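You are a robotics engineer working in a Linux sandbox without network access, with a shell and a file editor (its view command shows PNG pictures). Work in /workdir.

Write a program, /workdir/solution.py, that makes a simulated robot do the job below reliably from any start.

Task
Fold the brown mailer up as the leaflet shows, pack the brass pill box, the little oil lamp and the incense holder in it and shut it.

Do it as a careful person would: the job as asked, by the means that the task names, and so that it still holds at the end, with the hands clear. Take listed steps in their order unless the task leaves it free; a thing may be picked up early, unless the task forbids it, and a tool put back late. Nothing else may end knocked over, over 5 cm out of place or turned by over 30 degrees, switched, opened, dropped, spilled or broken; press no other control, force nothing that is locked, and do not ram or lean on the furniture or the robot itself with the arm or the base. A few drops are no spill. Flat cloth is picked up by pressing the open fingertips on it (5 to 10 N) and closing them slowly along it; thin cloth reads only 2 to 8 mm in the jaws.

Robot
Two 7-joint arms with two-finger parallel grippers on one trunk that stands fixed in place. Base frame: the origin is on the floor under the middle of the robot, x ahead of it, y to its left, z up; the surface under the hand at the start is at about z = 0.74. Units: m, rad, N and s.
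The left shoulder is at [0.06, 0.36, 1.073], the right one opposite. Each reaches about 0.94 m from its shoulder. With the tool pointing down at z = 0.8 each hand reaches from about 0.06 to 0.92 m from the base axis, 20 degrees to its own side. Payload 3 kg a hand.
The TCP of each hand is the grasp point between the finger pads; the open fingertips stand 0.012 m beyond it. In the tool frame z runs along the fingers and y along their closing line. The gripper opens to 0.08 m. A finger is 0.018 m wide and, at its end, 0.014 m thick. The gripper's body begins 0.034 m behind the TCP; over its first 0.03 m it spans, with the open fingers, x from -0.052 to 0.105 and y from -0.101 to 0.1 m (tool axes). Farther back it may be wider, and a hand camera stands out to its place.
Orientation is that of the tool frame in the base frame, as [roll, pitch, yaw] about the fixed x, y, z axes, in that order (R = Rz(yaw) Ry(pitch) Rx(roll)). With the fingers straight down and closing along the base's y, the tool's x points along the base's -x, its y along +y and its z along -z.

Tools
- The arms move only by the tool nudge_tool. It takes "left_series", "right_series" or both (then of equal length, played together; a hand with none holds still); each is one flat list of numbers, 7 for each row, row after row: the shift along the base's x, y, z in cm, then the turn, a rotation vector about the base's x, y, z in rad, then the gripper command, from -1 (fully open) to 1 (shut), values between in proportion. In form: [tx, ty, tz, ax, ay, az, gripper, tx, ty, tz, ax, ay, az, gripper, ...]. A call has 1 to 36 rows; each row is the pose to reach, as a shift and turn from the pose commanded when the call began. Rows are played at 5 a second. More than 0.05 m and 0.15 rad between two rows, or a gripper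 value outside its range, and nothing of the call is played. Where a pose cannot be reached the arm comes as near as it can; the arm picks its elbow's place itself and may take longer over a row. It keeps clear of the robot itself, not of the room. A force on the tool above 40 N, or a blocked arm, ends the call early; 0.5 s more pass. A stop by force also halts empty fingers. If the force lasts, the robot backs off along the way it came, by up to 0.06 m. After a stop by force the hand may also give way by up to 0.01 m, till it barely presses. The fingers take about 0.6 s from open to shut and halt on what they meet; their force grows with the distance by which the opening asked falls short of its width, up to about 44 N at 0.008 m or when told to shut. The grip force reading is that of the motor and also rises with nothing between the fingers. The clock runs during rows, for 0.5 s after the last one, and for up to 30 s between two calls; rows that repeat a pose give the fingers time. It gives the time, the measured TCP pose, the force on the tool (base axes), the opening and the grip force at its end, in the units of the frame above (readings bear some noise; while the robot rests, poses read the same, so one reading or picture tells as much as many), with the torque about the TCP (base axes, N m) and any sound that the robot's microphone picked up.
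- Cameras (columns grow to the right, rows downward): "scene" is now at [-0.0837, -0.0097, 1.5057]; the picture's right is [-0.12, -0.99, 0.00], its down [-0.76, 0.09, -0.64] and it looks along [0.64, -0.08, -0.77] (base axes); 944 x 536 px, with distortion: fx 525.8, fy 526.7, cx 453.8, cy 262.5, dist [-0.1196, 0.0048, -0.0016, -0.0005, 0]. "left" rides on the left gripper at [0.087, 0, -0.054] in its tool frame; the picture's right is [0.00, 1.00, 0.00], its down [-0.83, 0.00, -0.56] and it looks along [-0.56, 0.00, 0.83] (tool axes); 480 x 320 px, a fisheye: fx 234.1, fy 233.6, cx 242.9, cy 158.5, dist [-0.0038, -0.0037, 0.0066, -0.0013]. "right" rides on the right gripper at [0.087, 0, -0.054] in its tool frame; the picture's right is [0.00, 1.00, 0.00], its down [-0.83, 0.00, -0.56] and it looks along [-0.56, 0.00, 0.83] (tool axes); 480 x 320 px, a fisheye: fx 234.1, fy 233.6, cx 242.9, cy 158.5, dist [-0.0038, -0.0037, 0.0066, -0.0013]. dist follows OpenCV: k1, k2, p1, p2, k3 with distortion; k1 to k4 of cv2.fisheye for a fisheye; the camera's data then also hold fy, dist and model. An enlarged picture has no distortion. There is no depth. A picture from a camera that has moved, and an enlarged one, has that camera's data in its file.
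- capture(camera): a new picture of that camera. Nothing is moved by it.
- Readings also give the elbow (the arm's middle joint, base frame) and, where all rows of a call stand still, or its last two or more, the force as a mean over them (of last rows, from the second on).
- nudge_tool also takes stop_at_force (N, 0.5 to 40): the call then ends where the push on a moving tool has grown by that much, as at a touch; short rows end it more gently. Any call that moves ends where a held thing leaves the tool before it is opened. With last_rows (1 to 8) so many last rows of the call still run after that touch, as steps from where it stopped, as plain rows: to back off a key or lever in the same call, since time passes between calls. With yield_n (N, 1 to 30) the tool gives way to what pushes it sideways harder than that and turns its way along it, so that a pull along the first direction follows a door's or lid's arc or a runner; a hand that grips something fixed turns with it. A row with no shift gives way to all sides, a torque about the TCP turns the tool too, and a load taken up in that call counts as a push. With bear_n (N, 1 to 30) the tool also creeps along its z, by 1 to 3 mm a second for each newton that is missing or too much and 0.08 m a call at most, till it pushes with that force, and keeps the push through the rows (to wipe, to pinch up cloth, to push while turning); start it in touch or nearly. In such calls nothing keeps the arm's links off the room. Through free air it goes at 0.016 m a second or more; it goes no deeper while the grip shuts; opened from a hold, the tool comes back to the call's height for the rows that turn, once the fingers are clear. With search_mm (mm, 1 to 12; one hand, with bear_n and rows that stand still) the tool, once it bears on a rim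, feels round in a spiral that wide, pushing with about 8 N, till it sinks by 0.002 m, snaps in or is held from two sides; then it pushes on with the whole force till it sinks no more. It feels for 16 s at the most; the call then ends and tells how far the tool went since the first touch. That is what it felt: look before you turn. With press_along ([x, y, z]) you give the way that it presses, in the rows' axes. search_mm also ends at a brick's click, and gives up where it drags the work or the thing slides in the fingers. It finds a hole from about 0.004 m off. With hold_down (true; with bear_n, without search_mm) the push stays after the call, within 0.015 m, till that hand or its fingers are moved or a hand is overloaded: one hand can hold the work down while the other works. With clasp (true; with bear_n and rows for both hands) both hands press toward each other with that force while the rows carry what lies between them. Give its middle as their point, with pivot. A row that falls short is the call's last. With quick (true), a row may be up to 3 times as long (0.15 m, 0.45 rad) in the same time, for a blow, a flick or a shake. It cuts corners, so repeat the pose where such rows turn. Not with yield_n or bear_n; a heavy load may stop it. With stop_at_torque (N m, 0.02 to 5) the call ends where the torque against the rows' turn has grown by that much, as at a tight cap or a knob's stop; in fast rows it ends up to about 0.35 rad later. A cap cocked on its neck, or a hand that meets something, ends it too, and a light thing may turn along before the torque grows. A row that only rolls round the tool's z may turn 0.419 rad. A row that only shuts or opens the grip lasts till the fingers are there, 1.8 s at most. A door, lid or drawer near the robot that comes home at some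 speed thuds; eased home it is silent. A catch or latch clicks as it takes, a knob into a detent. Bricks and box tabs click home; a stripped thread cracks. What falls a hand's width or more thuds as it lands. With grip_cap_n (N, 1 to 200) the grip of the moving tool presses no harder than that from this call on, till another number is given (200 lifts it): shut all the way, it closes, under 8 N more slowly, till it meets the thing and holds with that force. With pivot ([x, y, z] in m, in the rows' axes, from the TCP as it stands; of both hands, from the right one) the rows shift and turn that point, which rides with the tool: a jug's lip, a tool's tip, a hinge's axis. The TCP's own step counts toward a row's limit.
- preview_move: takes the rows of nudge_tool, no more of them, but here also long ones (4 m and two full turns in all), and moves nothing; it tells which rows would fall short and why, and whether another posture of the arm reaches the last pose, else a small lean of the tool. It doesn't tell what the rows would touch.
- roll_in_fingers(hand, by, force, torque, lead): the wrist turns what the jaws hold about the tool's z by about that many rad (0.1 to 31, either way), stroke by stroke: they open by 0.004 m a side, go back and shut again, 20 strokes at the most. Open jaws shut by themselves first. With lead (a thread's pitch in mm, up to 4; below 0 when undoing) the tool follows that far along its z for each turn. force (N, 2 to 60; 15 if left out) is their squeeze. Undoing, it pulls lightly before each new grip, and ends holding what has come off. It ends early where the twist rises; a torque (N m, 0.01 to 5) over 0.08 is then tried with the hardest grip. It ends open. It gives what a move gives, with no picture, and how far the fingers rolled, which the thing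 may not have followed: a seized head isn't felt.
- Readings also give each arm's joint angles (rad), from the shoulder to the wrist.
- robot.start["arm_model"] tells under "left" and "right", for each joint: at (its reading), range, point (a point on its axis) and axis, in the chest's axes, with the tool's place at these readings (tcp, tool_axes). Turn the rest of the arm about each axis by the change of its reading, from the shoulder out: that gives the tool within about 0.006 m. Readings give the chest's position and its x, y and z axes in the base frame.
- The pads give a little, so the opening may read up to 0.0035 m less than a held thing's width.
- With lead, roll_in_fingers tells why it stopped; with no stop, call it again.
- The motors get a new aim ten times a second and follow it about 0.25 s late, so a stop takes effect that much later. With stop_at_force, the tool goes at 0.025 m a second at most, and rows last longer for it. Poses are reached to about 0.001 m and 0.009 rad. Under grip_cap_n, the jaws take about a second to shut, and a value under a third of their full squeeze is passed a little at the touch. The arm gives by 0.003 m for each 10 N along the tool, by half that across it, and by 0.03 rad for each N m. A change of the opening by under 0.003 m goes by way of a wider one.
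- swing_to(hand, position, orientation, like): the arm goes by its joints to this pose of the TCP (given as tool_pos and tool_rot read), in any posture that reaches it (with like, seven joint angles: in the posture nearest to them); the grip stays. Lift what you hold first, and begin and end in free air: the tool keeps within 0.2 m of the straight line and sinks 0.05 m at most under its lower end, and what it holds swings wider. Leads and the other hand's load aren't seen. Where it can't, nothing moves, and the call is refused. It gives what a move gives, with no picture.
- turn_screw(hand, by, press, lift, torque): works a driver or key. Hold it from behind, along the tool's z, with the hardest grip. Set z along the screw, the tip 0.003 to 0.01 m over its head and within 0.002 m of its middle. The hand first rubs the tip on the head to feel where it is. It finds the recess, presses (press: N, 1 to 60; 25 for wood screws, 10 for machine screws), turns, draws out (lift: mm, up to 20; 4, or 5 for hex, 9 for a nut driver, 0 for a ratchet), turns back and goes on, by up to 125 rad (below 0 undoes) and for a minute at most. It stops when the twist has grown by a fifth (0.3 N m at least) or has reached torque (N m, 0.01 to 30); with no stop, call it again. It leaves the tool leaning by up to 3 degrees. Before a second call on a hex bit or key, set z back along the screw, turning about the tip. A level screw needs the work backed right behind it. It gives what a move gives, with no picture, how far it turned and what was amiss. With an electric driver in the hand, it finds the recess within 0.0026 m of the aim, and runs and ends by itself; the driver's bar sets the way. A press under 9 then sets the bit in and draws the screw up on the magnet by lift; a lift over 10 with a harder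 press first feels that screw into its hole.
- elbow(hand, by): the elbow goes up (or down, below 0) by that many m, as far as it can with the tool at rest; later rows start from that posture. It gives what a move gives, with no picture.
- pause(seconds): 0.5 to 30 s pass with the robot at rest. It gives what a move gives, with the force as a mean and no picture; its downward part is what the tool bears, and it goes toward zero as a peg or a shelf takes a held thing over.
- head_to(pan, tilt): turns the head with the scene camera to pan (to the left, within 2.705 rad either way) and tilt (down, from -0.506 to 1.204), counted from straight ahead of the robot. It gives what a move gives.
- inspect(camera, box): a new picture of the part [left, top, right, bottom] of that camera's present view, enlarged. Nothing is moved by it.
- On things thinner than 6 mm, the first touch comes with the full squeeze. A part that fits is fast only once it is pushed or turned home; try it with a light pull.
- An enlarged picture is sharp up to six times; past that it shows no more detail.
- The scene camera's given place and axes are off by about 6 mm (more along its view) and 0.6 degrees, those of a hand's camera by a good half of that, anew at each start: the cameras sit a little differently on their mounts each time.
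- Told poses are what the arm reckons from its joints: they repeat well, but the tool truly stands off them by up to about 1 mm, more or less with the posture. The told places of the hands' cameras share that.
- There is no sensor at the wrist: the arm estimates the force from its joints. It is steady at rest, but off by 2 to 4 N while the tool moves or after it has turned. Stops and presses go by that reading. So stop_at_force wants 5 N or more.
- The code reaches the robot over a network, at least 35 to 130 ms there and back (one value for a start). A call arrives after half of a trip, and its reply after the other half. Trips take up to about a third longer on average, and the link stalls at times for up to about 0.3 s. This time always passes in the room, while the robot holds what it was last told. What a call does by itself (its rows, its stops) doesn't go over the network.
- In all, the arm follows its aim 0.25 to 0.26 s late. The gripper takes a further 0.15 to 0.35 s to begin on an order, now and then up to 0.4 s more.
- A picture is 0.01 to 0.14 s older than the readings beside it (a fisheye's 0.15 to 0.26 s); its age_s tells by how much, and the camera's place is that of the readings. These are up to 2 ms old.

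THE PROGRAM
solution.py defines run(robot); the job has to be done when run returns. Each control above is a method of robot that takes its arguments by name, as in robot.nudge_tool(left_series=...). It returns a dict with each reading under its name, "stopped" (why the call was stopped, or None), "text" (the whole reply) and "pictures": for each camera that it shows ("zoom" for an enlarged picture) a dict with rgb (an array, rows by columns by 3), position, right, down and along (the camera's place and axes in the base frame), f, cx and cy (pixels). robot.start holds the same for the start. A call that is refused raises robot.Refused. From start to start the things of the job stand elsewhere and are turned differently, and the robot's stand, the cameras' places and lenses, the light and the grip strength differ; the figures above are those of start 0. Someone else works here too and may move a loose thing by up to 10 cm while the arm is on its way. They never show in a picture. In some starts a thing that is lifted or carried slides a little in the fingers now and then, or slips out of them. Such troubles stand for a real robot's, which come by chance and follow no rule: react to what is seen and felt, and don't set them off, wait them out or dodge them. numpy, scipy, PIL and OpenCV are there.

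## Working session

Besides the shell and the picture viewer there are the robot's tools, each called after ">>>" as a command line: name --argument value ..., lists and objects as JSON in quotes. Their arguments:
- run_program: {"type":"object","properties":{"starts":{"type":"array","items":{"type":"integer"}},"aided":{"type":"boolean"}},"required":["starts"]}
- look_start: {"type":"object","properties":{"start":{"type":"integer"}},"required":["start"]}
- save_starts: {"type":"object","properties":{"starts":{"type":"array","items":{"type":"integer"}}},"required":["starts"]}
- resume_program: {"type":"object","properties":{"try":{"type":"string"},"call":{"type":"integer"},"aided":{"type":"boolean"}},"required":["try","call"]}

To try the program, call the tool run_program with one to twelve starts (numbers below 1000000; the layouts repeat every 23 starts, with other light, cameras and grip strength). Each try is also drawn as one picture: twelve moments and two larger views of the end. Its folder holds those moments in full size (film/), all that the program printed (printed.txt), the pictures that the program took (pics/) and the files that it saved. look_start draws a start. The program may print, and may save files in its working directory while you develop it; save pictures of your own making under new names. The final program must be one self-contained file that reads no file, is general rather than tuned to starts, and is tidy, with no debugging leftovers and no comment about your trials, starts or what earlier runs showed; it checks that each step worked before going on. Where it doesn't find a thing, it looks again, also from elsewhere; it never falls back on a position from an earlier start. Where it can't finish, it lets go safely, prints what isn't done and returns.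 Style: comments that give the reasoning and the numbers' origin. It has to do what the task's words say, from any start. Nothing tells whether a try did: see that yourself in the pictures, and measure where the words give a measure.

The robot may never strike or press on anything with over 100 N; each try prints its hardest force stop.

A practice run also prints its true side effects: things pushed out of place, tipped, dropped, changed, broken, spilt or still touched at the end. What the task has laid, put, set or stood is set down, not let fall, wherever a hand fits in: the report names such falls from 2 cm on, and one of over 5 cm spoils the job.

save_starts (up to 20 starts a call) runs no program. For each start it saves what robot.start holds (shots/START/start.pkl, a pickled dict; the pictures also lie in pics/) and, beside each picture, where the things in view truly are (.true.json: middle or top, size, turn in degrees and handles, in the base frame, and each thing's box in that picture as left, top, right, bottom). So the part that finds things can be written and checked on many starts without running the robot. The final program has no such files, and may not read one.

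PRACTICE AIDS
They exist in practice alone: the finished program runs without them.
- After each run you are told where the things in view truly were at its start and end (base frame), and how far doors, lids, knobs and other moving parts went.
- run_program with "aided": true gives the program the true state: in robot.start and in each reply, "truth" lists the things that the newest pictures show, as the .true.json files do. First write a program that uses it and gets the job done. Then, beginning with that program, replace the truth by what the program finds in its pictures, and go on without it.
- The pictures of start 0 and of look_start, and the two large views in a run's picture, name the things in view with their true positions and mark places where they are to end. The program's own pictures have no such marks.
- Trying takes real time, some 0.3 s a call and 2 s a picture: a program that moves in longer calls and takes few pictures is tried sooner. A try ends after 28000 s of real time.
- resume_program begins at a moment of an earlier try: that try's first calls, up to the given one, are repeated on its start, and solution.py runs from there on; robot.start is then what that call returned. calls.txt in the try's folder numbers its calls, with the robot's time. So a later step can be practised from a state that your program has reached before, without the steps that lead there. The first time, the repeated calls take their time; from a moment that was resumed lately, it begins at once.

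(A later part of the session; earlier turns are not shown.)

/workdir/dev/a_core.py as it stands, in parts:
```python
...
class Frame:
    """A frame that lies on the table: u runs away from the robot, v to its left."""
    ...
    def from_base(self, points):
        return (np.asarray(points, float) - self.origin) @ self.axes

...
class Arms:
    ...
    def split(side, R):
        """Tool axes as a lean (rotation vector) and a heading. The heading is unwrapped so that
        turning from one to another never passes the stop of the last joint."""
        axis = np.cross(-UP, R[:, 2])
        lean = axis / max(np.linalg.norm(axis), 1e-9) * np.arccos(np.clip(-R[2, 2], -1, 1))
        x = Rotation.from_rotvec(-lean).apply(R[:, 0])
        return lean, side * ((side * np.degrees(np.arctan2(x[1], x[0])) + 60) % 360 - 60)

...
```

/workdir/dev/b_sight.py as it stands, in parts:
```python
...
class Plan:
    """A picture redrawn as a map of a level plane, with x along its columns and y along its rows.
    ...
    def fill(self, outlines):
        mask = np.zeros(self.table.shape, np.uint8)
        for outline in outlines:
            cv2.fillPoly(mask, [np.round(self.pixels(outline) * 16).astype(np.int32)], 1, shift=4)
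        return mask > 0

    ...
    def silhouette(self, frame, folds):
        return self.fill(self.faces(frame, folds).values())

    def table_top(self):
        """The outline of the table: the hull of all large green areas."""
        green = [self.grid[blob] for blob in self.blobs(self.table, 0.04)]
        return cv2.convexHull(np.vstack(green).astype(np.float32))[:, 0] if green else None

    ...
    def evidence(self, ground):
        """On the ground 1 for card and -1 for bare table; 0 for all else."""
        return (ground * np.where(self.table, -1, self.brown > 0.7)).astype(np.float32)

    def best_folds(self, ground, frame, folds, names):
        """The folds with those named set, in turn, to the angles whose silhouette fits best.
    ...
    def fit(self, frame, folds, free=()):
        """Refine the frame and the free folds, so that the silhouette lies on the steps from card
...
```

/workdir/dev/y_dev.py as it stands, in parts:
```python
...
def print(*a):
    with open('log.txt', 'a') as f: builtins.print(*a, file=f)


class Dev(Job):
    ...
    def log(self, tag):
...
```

View /workdir/pics/m.png

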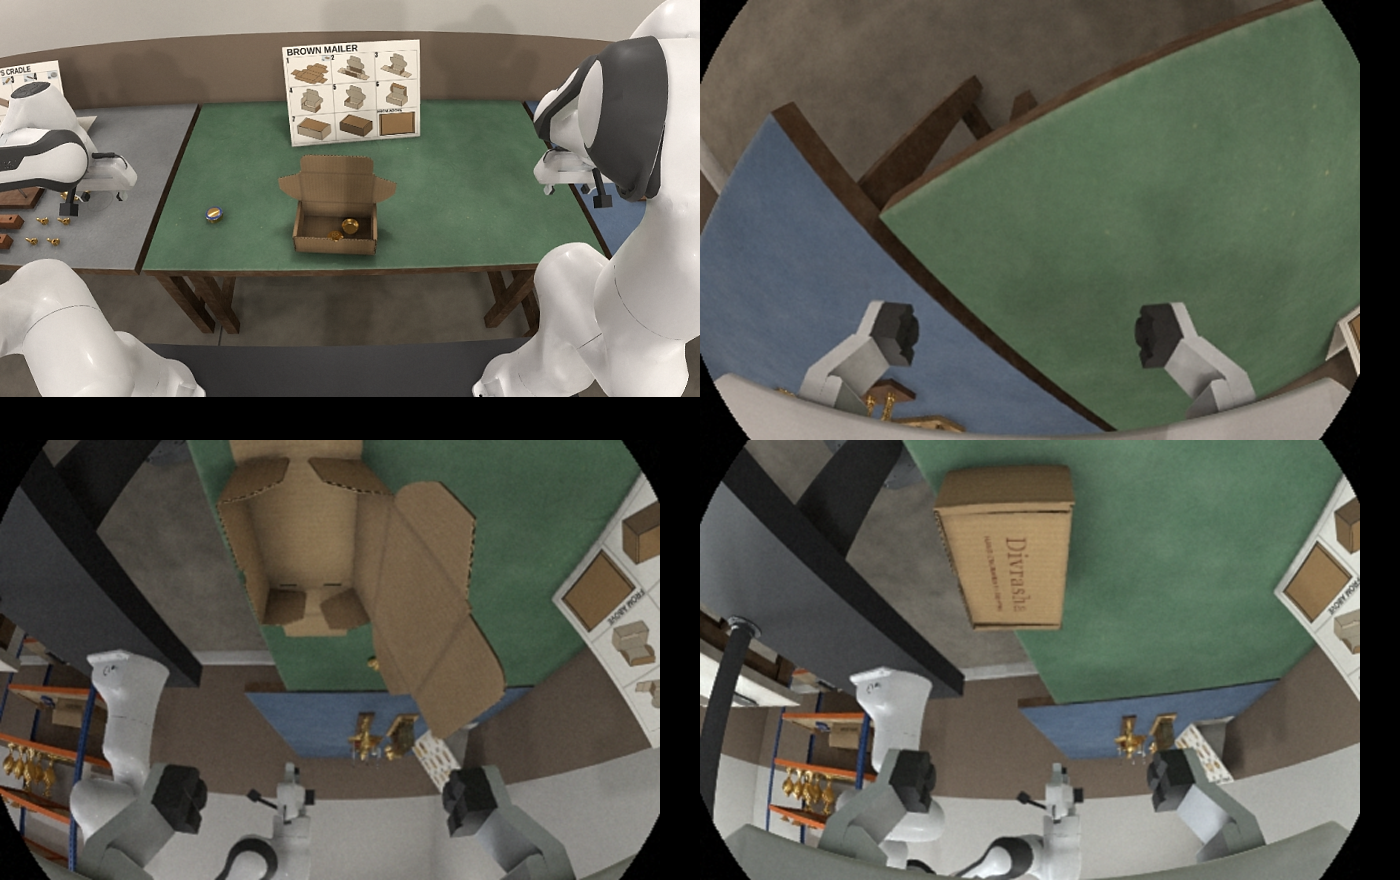

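```bash
cd /workdir/dev; cat > off.py <<'E'
import sys, json, glob, re, pickle
exec(''.join(open('/workdir/dev/'+f).read() for f in 'a_core.py b_sight.py c_job.py d_things.py e_fold.py f_flow.py'.split()))
def load(f):
    d=json.load(open(f[:-4]+'.json')); d['rgb']=cv2.imread(f)[...,::-1].copy()
    for k in ('position','right','down','along'): d[k]=np.array(d[k])
    return d
def show(plan,ground,sils):
    e=plan.evidence(ground); im=np.dstack([(e>0)*160,(e<0)*120+(e>0)*120,(e>0)*200]).astype(np.uint8)
    im=cv2.resize(im,None,fx=2,fy=2,interpolation=cv2.INTER_NEAREST)
    for s,c in zip(sils,((255,255,0),(0,0,255),(255,255,255))):
        cv2.drawContours(im,cv2.findContours(cv2.resize(s.astype(np.uint8),None,fx=2,fy=2,interpolation=cv2.INTER_NEAREST),cv2.RETR_LIST,cv2.CHAIN_APPROX_NONE)[0],-1,c,1)
    return im
def left_looks(run):
    """(left picture, scene picture before, box, logged line)"""
    L=open(run+'/log.txt').read().split('\n'); pics=sorted(glob.glob(run+'/pics/*.png')); out=[]
    calls=[l.split()[0] for l in open(run+'/calls.txt') if 'capture' in l]; pics=[p for p in pics if '/000_' not in p]
    shots=[p for p in pics]
    for i,l in enumerate(L):
        if l.startswith('from left'):
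            seen=[x for x in L[:i] if x.startswith('seen')][-1]
            out.append((l,Frame(*map(float,seen.split()[1].split(','))),int(l.split('#')[-1])))
    return out,pics,calls
E
python - <<'E'
exec(open('off.py').read())
o,p,c=left_looks('/workdir/runs/055_start2'); print(len(p),len(c),c[-6:],[x[-14:] for x in p[-8:]],[x[2] for x in o]); print(json.load(open(p[-1][:-4]+'.json')).keys())
E
```

```text
27 27 ['133', '135', '161', '163', '189', '191'] ['/109_scene.png', '/134_scene.png', '/165_scene.png', 's/167_left.png', '/197_scene.png', 's/199_left.png', '/229_scene.png', 's/231_left.png'] [135, 163, 191]
dict_keys(['position', 'right', 'down', 'along', 'f', 'cx', 'cy', 'fy', 'dist', 'model', 'age_s'])
```

```bash
cd /workdir/dev; cat >> off.py <<'E'
def at_call(run,n):
    calls=[l.split()[0] for l in open(run+'/calls.txt') if 'capture' in l]; pics=[p for p in sorted(glob.glob(run+'/pics/*.png')) if '/000_' not in p]
    i=calls.index(str(n)); return load(pics[i]), load([p for p in pics[:i+1] if 'scene' in p][-1])
E
cat > t10.py <<'E'
exec(open('off.py').read())
W=["front wall","back wall"]+[h+" "+n for h in ("left","right") for n in ("front ear","back ear","side wall","wall top","inner wall")]
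ims=[]
for s in (2,3,4,5,6,7,8,10,11,18,21):
    run='/workdir/runs/055_start%d'%s
    for l,box,n in left_looks(run)[0][:1]:
        pic,sc=at_call(run,n); top=Plan(sc,(0.2,-0.85),(1.25,0.85),0.002).table_top()
        plan=Plan(pic,box.origin[:2]-0.45,box.origin[:2]+0.45,0.002); g=plan.fill([top])
        f={"front wall":87,"back wall":75,"left back ear":76,"right back ear":76,"left front ear":80,"right front ear":80}
        e=plan.evidence(g)
        print(s,[[int(e[plan.silhouette(box,{**f,n:a})].sum()-e[plan.silhouette(box,f)].sum()) for a in (-18,0,30,50)] for n in ("left front ear","right front ear")])
        if s in (2,3,7): ims.append(show(plan,g,[plan.silhouette(box,{**f,"right front ear":-12,"left front ear":-12}),plan.silhouette(box,f)])[100:800,300:750])
cv2.imwrite('/workdir/pics/m.png',np.hstack(ims))
E
python t10.py
```

```text
2 [[-365, -155, 18, 0], [-304, -132, -33, 23]]
3 [[-461, -338, -8, 1], [-295, -177, -121, -53]]
4 [[-507, -326, -30, -14], [-287, -163, -89, -22]]
5 [[-451, -356, -22, 2], [-151, -143, -149, -70]]
6 [[-329, -194, 24, 10], [-121, -132, -137, -58]]
7 [[-458, -247, 13, 2], [-168, -140, -155, -84]]
8 [[-290, -284, -18, 0], [-258, -73, -85, -31]]
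10 [[-435, -317, -1, 0], [-98, -96, -160, -85]]
11 [[-436, -335, -8, 0], [-148, -139, -155, -89]]
18 [[-436, -319, -21, -4], [-279, -120, -65, 0]]
21 [[-329, -303, -11, 0], [-191, -89, -148, -79]]
```

View /workdir/pics/m.png

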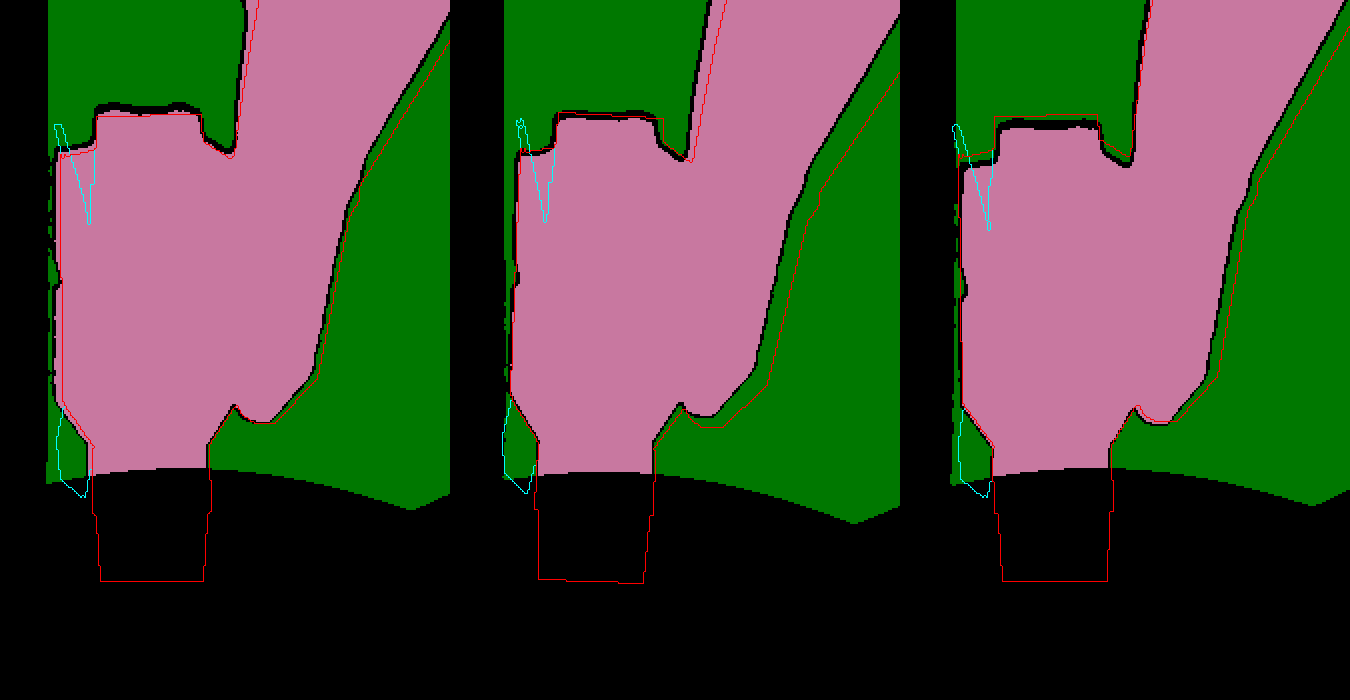

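```bash
cd /workdir/dev; grep -o "front wall=[0-9]*" ../runs/055_start*/log.txt | sed 's/.*start//' | tr '\n' ' '; cat > t10.py <<'E'
exec(open('off.py').read())
W=["front wall","back wall"]+[h+" "+n for h in ("left","right") for n in ("front ear","back ear","side wall","wall top","inner wall")]
ims=[]
for s in (3,4,5,6,8,10,11,18,21):
    run='/workdir/runs/055_start%d'%s
    for l,box,n in left_looks(run)[0][1:3]:
        pic,sc=at_call(run,n); top=Plan(sc,(0.2,-0.85),(1.25,0.85),0.002).table_top()
        plan=Plan(pic,box.origin[:2]-0.45,box.origin[:2]+0.45,0.002); g=plan.fill([top])
        f={**dict.fromkeys(W,90),"left wing":93,"right wing":93,"flap":90,"lid":90}
        e=plan.evidence(g)
        b2,f2,share=plan.fit(box,plan.best_folds(g,box,f,["lid"]),["lid"])
        b3,_,sh3=plan.fit(box,f)
        print(s,l[10:22],[int(e[plan.silhouette(box,{**f,'lid':a})].sum()-e[plan.silhouette(box,f)].sum()) for a in (48,60,70,78,84)], 'fit lid %.0f share %.2f'%(f2['lid'],share), '| frame first', plan.best_folds(g,b3,f,["lid"])['lid'], '%.2f'%sh3, (box.from_base(b3.origin)[:2]*1e3).round())
        if (s,) in ((8,),(21,)) and len(ims)<3: ims.append(show(plan,g,[plan.silhouette(box,{**f,"lid":70}),plan.silhouette(box,f)])[100:800,300:750])
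cv2.imwrite('/workdir/pics/m.png',np.hstack(ims))
E
python t10.py; grep -A14 "== shutting" ../runs/055_start21/log.txt | cut -c1-130;  grep -A9 "== shutting" ../runs/055_start8/log.txt | cut -c1-130
```

```text
10/log.txt:front wall=95 11/log.txt:front wall=105 18/log.txt:front wall=104 2/log.txt:front wall=110 21/log.txt:front wall=98 3/log.txt:front wall=106 4/log.txt:front wall=104 5/log.txt:front wall=99 6/log.txt:front wall=101 7/log.txt:front wall=102 8/log.txt:front wall=103 3 {'lid': 30}  [5091, 2881, 1566, 716, 114] fit lid 26 share 0.78 | frame first 30 0.76 [-4. -5.]
3 {'lid': 90}  [-3795, -1983, -787, -132, 54] fit lid 87 share 0.65 | frame first 90 0.78 [-3. -4.]
4 {'lid': 90}  [-4681, -2878, -1415, -569, -55] fit lid -338 share 0.57 | frame first 90 0.81 [ 1. -2.]
5 {'lid': 90}  [-3261, -1848, -964, -396, -60] fit lid 99 share 0.70 | frame first 90 0.69 [-0. -1.]
6 {'lid': 90}  [-2678, -1519, -812, -311, -38] fit lid 87 share 0.62 | frame first 90 0.77 [-3.  6.]
8 {'lid': 78}  [-525, -242, -65, 12, 0] fit lid 82 share 0.54 | frame first 90 0.71 [ 8. -7.]
8 {'lid': 78}  [-426, -187, -42, 11, 0] fit lid 96 share 0.70 | frame first 90 0.69 [ 7. -7.]
10 {'lid': 90}  [-1434, -860, -450, -150, -9] fit lid 62 share 0.52 | frame first 90 0.68 [-1.  4.]
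11 {'lid': 90}  [-2437, -1417, -758, -295, -37] fit lid 91 share 0.57 | frame first 90 0.75 [-1.  2.]
18 {'lid': 78}  [-1836, -842, -253, 96, 60] fit lid 83 share 0.65 | frame first 90 0.81 [ 2. -9.]
18 {'lid': 78}  [-1892, -916, -297, 70, 61] fit lid 83 share 0.63 | frame first 90 0.75 [ 2. -8.]
21 {'lid': 54}  [421, 500, 286, 92, 0] fit lid 36 share 0.57 | frame first 36 0.62 [-13.   7.]
21 {'lid': 90}  [-827, -455, -217, -63, 0] fit lid 70 share 0.45 | frame first 90 0.67 [2. 8.]
== shutting the lid #262
backstop | l F1,2,1 w80 r F1,-2,5 w0 | box 2,-1 y-1  #263
36/80 | l F-1,4,7 w60 r F-1,-4,5 w0 | box 2,-2 y-2  lid=37 tf=76 #265
44/102 | l F0,4,8 w44 r F0,-3,6 w0 | box 4,-1 y-1  lid=46 tf=96 #266
51/121 | l F-2,3,8 w43 r F1,-3,5 w0 | box 4,-2 y-1  lid=51 tf=116 #267
!! #268 nudge_tool stopped in row 13 (left hand): the held thing left the tool; the commanded pose is now the measured one []
trying again: stopped in row 13 (left hand): the held thing left the tool; the commanded pose is now the measured one
seen 0.513,0.004,-11.3 share 0.55 err 12.8,-2.4,-0.3 #273 q [-1.0, 0.6, 0.8, -1.3]
from left {'lid': 54} | l F3,3,3 w80 r F1,-1,2 w77 | box -13,0 y0  lid=35 tf=67 #275
backstop | l F2,4,3 w80 r F1,-4,5 w0 | box -13,0 y0  #276
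36/80 | l F2,2,5 w60 r F1,-3,3 w0 | box -4,2 y3  lid=33 tf=93 #278
44/102 | l F1,3,7 w44 r F1,-3,4 w0 | box -1,1 y3  lid=44 tf=103 #279
51/121 | l F-2,4,5 w43 r F1,-3,4 w0 | box 0,1 y3  lid=52 tf=119 #280
72/113 | l F3,4,7 w55 r F2,-3,3 w0 | box -2,2 y2  lid=69 tf=116 #281
let go | l F4,3,7 w80 r F1,-4,2 w0 | box -8,2 y1  tf=103 #282
== shutting the lid #278
backstop | l F-1,-1,2 w80 r F3,-2,0 w0 | box 2,-1 y0  #279
36/80 | l F-5,3,6 w60 r F2,-1,-1 w0 | box 1,-1 y0  lid=38 tf=74 #281
44/102 | l F-7,0,4 w44 r F2,-2,0 w0 | box 3,-1 y0  lid=47 tf=96 #282
51/121 | l F-9,0,4 w44 r F2,-1,-2 w0 | box 3,-1 y0  lid=54 tf=116 #283
72/113 | l F-3,0,7 w56 r F1,-1,0 w0 | box -1,0 y0  lid=67 #284
let go | l F-3,1,6 w80 r F2,-1,0 w0 | box -4,-1 y-1  tf=104 #285
95 | l F-4,2,8 w80 r F1,-1,0 w0 | box -4,-1 y-1  lid=91 tf=88 #286
up | l F-4,1,1 w80 r F1,-1,-1 w0 | box -4,-1 y-1  #287
seen 0.459,0.008,-11.8 share 0.90 err -3.8,0.8,-0.8 #290 q [0.3, -0.8, 0.8, -1.3]
```

```bash
cd /workdir; python - <<'E'
import re
for s in (3,4,5,6,7,8,10,11,18,21):
    out=[];step='';last=None
    for l in open(f'runs/055_start{s}/log.txt'):
        if l.startswith('=='):
            if last: out.append('%s %d/%d/%.0f'%(step,(last[0]-x0)*1e3,last[1]*1e3,last[2]))
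            step=''.join(w[0] for w in l.split()[1:-1] if w!='the')
        if l.startswith('seen'):
            b=list(map(float,l.split()[1].split(','))); e=list(map(float,l.split()[5].split(',')))
            last=(b[0]-e[0]/1e3,b[1]-e[1]/1e3,b[2]-e[2])
            if step=='lub': x0=last[0]
    out.append('%s %d/%d/%.0f'%(step,(last[0]-x0)*1e3,last[1]*1e3,last[2]))
    print(s,'%.3f'%x0,' | '.join(out), '| slides', open(f'runs/055_start{s}/log.txt').read().count('\nz ['))
E
grep -h "^seen" runs/055_start8/log.txt | cut -c1-110 | head -24
```

```text
3 0.544 lub 0/0/0 | fw 2/0/0 | bw 0/4/2 | e 0/4/2 | rw 2/6/3 | lw 1/6/3 | p 2/7/3 | w 0/6/4 | f 0/5/4 | sl -16/2/1 | slides 3
4 0.495 lub 0/0/0 | fw 3/0/0 | bw 1/1/1 | e 2/1/1 | rw 4/2/2 | lw 3/2/2 | p 3/2/2 | w 1/3/2 | f 7/2/1 | sl 0/1/1 | slides 3
5 0.542 lub 0/0/0 | fw 3/-1/0 | bw 1/0/1 | e 0/0/1 | rw 1/2/1 | lw -1/1/-1 | p -1/3/-1 | w -5/3/-2 | f -5/2/-1 | sl -10/3/-2 | slides 3
6 0.494 lub 0/0/0 | fw 2/0/0 | bw -2/2/1 | e -3/2/0 | rw -3/3/0 | lw -4/3/-1 | p -5/2/-1 | w -6/3/-2 | f -5/3/-2 | sl -13/3/-4 | slides 3
7 0.445 lub 0/0/0 | fw 2/0/0 | bw -1/0/0 | e 0/0/0 | rw 3/1/-2 | lw 5/1/-4 | p 5/0/-4 | slides 3
8 0.494 lub 0/0/0 | fw 2/0/0 | bw -3/1/0 | e -6/0/-1 | rw -14/1/-3 | lw -22/2/-6 | p -22/3/-6 | w -30/6/-8 | f -21/4/-9 | sl -35/8/-13 | slides 3
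10 0.442 lub 0/0/0 | fw 2/0/0 | bw 0/6/1 | e 0/4/0 | rw -2/5/-1 | lw -6/6/-5 | p -6/7/-5 | w -10/9/-6 | f -10/9/-7 | sl -18/11/-8 | slides 3
11 0.493 lub 0/0/1 | fw 1/0/1 | bw -1/0/0 | e -1/1/0 | rw -1/3/-1 | lw -5/2/-3 | p -4/1/-3 | w -8/3/-4 | f -6/3/-4 | sl -11/3/-5 | slides 2
18 0.491 lub 0/0/0 | fw 2/0/0 | bw -2/3/0 | e -1/3/0 | rw 0/4/-1 | lw 0/1/-3 | p 0/1/-3 | w -4/3/-4 | f 0/3/-5 | sl -4/4/-6 | slides 3
21 0.541 lub 0/0/0 | fw 2/-1/0 | bw -1/0/0 | e -4/1/-1 | rw -12/2/-1 | lw -24/4/-6 | p -25/4/-7 | w -30/5/-7 | f -29/4/-7 | sl -36/6/-10 | slides 2
seen 0.572,-0.026,12.1 share 0.14 err 54.2,1.0,16.1 #3 q [-0.1, -0.4, -0.1, -0.3]
seen 0.523,-0.026,-3.7 share 0.88 err 4.8,0.6,0.3 #3 q [-0.1, -0.4, -0.1, -0.3]
seen 0.523,-0.026,-3.7 share 0.86 err 4.7,0.6,0.3 #17 q [-0.2, -0.2, -0.1, -0.3]
seen 0.523,-0.026,-3.7 share 0.87 err 4.8,0.7,0.3 #31 q [-0.2, -0.2, -0.1, -0.4]
seen 0.523,-0.026,-3.7 share 0.88 err 4.8,0.7,0.3 #45 q [-0.2, -0.2, -0.2, -0.3]
seen 0.523,-0.024,-3.5 share 0.44 err 4.7,2.8,0.5 #47 q [0.2, 0.3, 0.2, 0.1]
seen 0.499,0.001,-0.9 share 0.79 err 5.0,-0.4,0.1 #54 q [-0.2, -0.3, -0.1, -0.3]
seen 0.490,-0.002,-1.0 share 0.32 err -4.0,-2.9,0.0 #57 q [0.2, 0.1, 0.3, 0.2]
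seen 0.503,-0.001,2.6 share 0.80 err 3.6,-0.6,0.6 #64 q [-0.1, -0.3, -0.1, -0.3]
seen 0.494,-0.003,1.6 share 0.31 err -4.8,-2.9,-0.4 #67 q [0.3, 0.0, 0.3, 0.2]
seen 0.492,0.000,-0.2 share 0.83 err -2.1,0.2,-0.2 #74 q [-0.1, -0.4, -0.1, -0.3]
seen 0.493,-0.000,-0.9 share 0.99 err -3.6,-0.4,-0.9 front wall=103 #87 q [-0.1, -0.4, 0.5, -1.0]
seen 0.487,0.002,-0.9 share 0.88 err -3.3,0.9,-0.9 back wall=79 #107 q [-0.5, 0.1, 0.2, -0.6]
seen 0.484,0.001,-1.8 share 0.89 err -3.5,0.7,-0.8 back wall=77 left back ear=75 right back ear=78 #133 q [-1.
seen 0.480,0.001,-3.2 share 0.86 err -3.3,1.7,-1.2 right side wall=50 back wall=71 #148 q [-1.1, 0.8, -0.0, -0
seen 0.475,0.004,-4.8 share 0.81 err -4.9,2.9,-1.8 right side wall=87 #166 q [-0.5, 0.1, 0.0, -0.5]
seen 0.471,0.001,-5.9 share 0.99 err -3.6,1.2,-0.9 left side wall=48 back wall=86 #179 q [-0.6, 0.2, 0.2, -0.6
seen 0.466,0.004,-6.7 share 0.82 err -5.6,1.6,-0.7 left side wall=90 #197 q [-0.5, 0.1, 1.8, -2.1]
seen 0.468,0.003,-6.9 share 0.99 err -4.1,1.5,-0.9 lid=3 #203 q [-0.5, 0.1, 0.6, -1.0]
seen 0.468,0.003,-6.9 share 0.98 err -3.9,1.4,-0.9 lid=3 #219 q [-0.5, 0.1, 0.8, -1.2]
seen 0.468,0.003,-6.9 share 0.98 err -3.9,1.4,-0.9 lid=3 #235 q [-0.5, 0.1, 0.9, -1.4]
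seen 0.468,0.004,-6.9 share 0.98 err -4.0,0.8,-0.9 lid=3 #251 q [0.2, -0.7, 0.9, -1.4]
seen 0.462,0.005,-7.7 share 0.96 err -4.5,2.0,-0.7 left wing=97 lid=0 #261 q [0.2, -0.6, 0.9, -1.4]
seen 0.460,0.008,-8.6 share 0.93 err -3.7,1.8,-0.6 right wing=204 lid=1 #271 q [0.2, -0.7, 0.9, -1.4]
```

```bash
cd /workdir; for s in 2 3 4 5 6 7 8 10 11 18 21; do echo -n "$s: "; grep "^z " runs/055_start$s/log.txt | sed 's/np.float64//g; s/| l F.*| box//; s/#.*//; s/[()]//g' | tr '\n' ';'; echo; done; python - <<'E'
import re
for s in (2,3,4,5,6,7,8,10,11,18,21):
    L=open(f'/workdir/runs/055_start{s}/log.txt').read()
    print(s,[l.split()[5] for l in L.split('\n') if l.startswith('seen') and ('front wall=' in l or 'left back ear' in l or 'left wing' in l)][:4], re.findall(r'(?:wing|flap)=\d+',L), re.findall(r'exam (\w+).*err (\[.*\])',L))
E
```

```text
2: z [2.1, 2.1]  0,0 y0  ;z [1.5, 1.5]  0,0 y1  ;z [2.3, 1.9]  2,0 y1  rfe=2 ;
3: z [2.3, 1.3]  2,1 y1  ;z [1.8, 1.4]  0,0 y0  ;z [1.7, 1.7]  0,0 y0  ;
4: z [1.5, 1.9]  0,0 y0  ;z [2.0, 1.8]  -1,0 y-1  ;z [1.9, 2.1]  -1,0 y0  ;
5: z [1.4, 1.7]  2,0 y0  ;z [2.1, 1.6]  0,0 y0  ;z [1.6, 1.5]  -1,0 y1  ;
6: z [0.9, 1.3]  3,-1 y-1  ;z [2.1, 1.5]  1,0 y0  ;z [1.8, 1.8]  1,0 y0  ;
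7: z [2.1, 1.4]  0,0 y0  ;z [1.5, 1.6]  -1,0 y1  ;z [1.9, 1.5]  -1,0 y0  ;
8: z [1.3, 2.3]  -3,0 y-1  ;z [1.8, 1.1]  2,0 y1  ;z [1.8, 0.8]  3,0 y1  ;
10: z [1.4, 1.8]  1,0 y-1  ;z [1.6, 1.7]  1,0 y0  ;z [1.6, 1.7]  0,0 y0  ;
11: z [1.3, 1.6]  0,1 y0  ;z [2.1, 1.5]  0,1 y1  ;
18: z [1.4, 2.0]  -1,0 y0  ;z [1.9, 1.8]  0,0 y1  ;z [2.1, 2.3]  1,0 y0  ;
21: z [2.1, 2.0]  1,0 y0  ;z [1.9, 1.5]  1,0 y1  ;
2 ['-1.1,0.3,-0.7', '-0.6,0.7,-0.3', '-0.8,0.1,-0.9', '-0.4,0.7,-0.3'] [] [('pill', '[0.7, 0.2]'), ('incense', '[-0.9, -0.1]'), ('oil', '[1.4, -2.7]')]
3 ['0.2,-0.4,0.3', '0.2,0.3,0.4', '0.6,0.9,-0.0'] ['wing=95', 'wing=96', 'flap=56'] [('incense', '[1.1, 0.2]'), ('oil', '[-2.6, -1.6]'), ('pill', '[-1.1, 0.8]'), ('incense', '[1.3, 0.2]'), ('oil', '[-2.2, -2.7]'), ('pill', '[-0.5, 1.0]')]
4 ['0.5,-0.5,0.4', '0.7,0.4,0.3', '0.2,0.9,0.0'] ['wing=97', 'wing=96', 'flap=91'] [('pill', '[-0.8, -1.0]'), ('oil', '[-1.8, -0.0]'), ('oil', '[-1.4, -6.1]'), ('oil', '[-3.8, -5.3]'), ('incense', '[-0.4, -1.1]'), ('oil', '[-4.2, -5.6]'), ('pill', '[-0.7, 0.1]')]
5 ['0.2,0.3,0.0', '0.8,2.0,-0.5', '-0.3,2.7,-0.0'] ['wing=96', 'wing=98', 'flap=51'] [('incense', '[0.7, 0.5]'), ('pill', '[-0.8, 0.7]'), ('oil', '[3.6, -0.9]'), ('incense', '[0.9, 0.8]'), ('oil', '[3.4, -0.9]'), ('pill', '[-0.1, 1.2]')]
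6 ['-0.3,-0.5,-0.4', '-0.2,0.5,-0.0', '-1.4,1.0,-0.8'] ['wing=96', 'wing=95', 'flap=66'] [('incense', '[-0.7, 1.0]'), ('oil', '[-0.7, 0.4]'), ('pill', '[-0.7, -0.5]'), ('incense', '[-1.5, 0.3]'), ('oil', '[0.7, 2.0]'), ('pill', '[-0.7, -0.7]')]
7 ['0.7,-0.1,-0.7', '1.2,0.5,-1.1'] [] [('incense', '[-0.9, 0.5]'), ('pill', '[0.5, -0.7]'), ('oil', '[0.4, -5.7]'), ('incense', '[-0.7, 0.3]'), ('oil', '[0.5, -5.1]')]
8 ['-3.6,-0.4,-0.9', '-3.5,0.7,-0.8', '-4.5,2.0,-0.7'] ['wing=97', 'wing=204', 'flap=44'] [('pill', '[1.2, 0.1]'), ('oil', '[-2.5, -2.6]'), ('incense', '[-0.5, -0.8]'), ('oil', '[-3.0, -0.4]'), ('incense', '[-0.5, 0.1]'), ('oil', '[-2.9, -0.2]'), ('pill', '[0.8, -0.2]')]
10 ['-0.2,0.5,-0.6', '-0.2,1.5,-0.7', '-1.6,1.5,-0.4'] ['wing=95', 'wing=181', 'flap=55'] [('oil', '[-1.3, -6.3]'), ('incense', '[0.8, -0.2]'), ('incense', '[0.7, -0.4]'), ('oil', '[-0.9, -3.4]'), ('oil', '[-0.6, -2.0]'), ('pill', '[1.0, 1.2]')]
11 ['0.8,-0.3,-0.7', '0.4,0.9,-0.4', '0.3,2.2,-0.3'] ['wing=95', 'wing=98', 'flap=60'] [('incense', '[1.4, -0.7]'), ('oil', '[0.2, 5.1]'), ('oil', '[1.1, 5.7]'), ('oil', '[1.4, 6.0]'), ('oil', '[0.6, -0.4]'), ('oil', '[-1.4, -1.1]'), ('incense', '[2.1, -0.5]'), ('oil', '[-0.4, -0.6]'), ('pill', '[-0.8, 1.4]')]
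18 ['-0.7,-0.6,-0.5', '-0.3,-0.5,-0.7', '-0.8,0.5,-0.9'] ['wing=97', 'wing=96', 'flap=64'] [('incense', '[-0.2, 1.4]'), ('oil', '[1.3, 2.8]'), ('incense', '[0.3, 1.2]'), ('oil', '[2.4, 0.4]'), ('pill', '[-0.8, -0.3]')]
21 ['-2.2,0.3,-0.8', '-3.5,1.7,-0.3', '-4.9,2.2,-0.5'] ['wing=92', 'wing=92', 'flap=51'] [('pill', '[0.1, -0.7]'), ('oil', '[0.1, 1.4]'), ('incense', '[-1.4, 0.1]'), ('incense', '[-0.9, 0.8]'), ('oil', '[1.1, 0.8]'), ('pill', '[0.7, -0.6]')]
```

```bash
cd /workdir; ls runs/055_start1/film runs/055_start1/pics | tr '\n' ' '; tail -6 runs/055_start1/calls.txt; python - <<'E'
import cv2
im=cv2.imread('runs/055_start1/film.png'); print(im.shape); h=im.shape[0]; c=im[int(h*0.58):]; cv2.imwrite('pics/m.png',cv2.resize(c,None,fx=1400/c.shape[1],fy=1400/c.shape[1]))
E
```

```text
runs/055_start1/film: 00_0s.png 01_5s.png 02_5s.png 03_10s.png 04_16s.png 05_21s.png 06_21s.png 07_27s.png 08_31s.png 09_37s.png 10_37s.png 11_42s.png  runs/055_start1/pics: 000_left.json 000_left.png 000_right.json 000_right.png 000_scene.json 000_scene.png 003_scene.json 003_scene.png 006_left.json 006_left.png 008_left.json 008_left.png 021_scene.json 021_scene.png 023_left.json 023_left.png 18 35.2 s nudge_tool
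19 35.4 s capture
20 37.4 s nudge_tool
21 38.8 s nudge_tool
22 40.6 s nudge_tool
23 41.7 s nudge_tool
(1000, 1280, 3)
```

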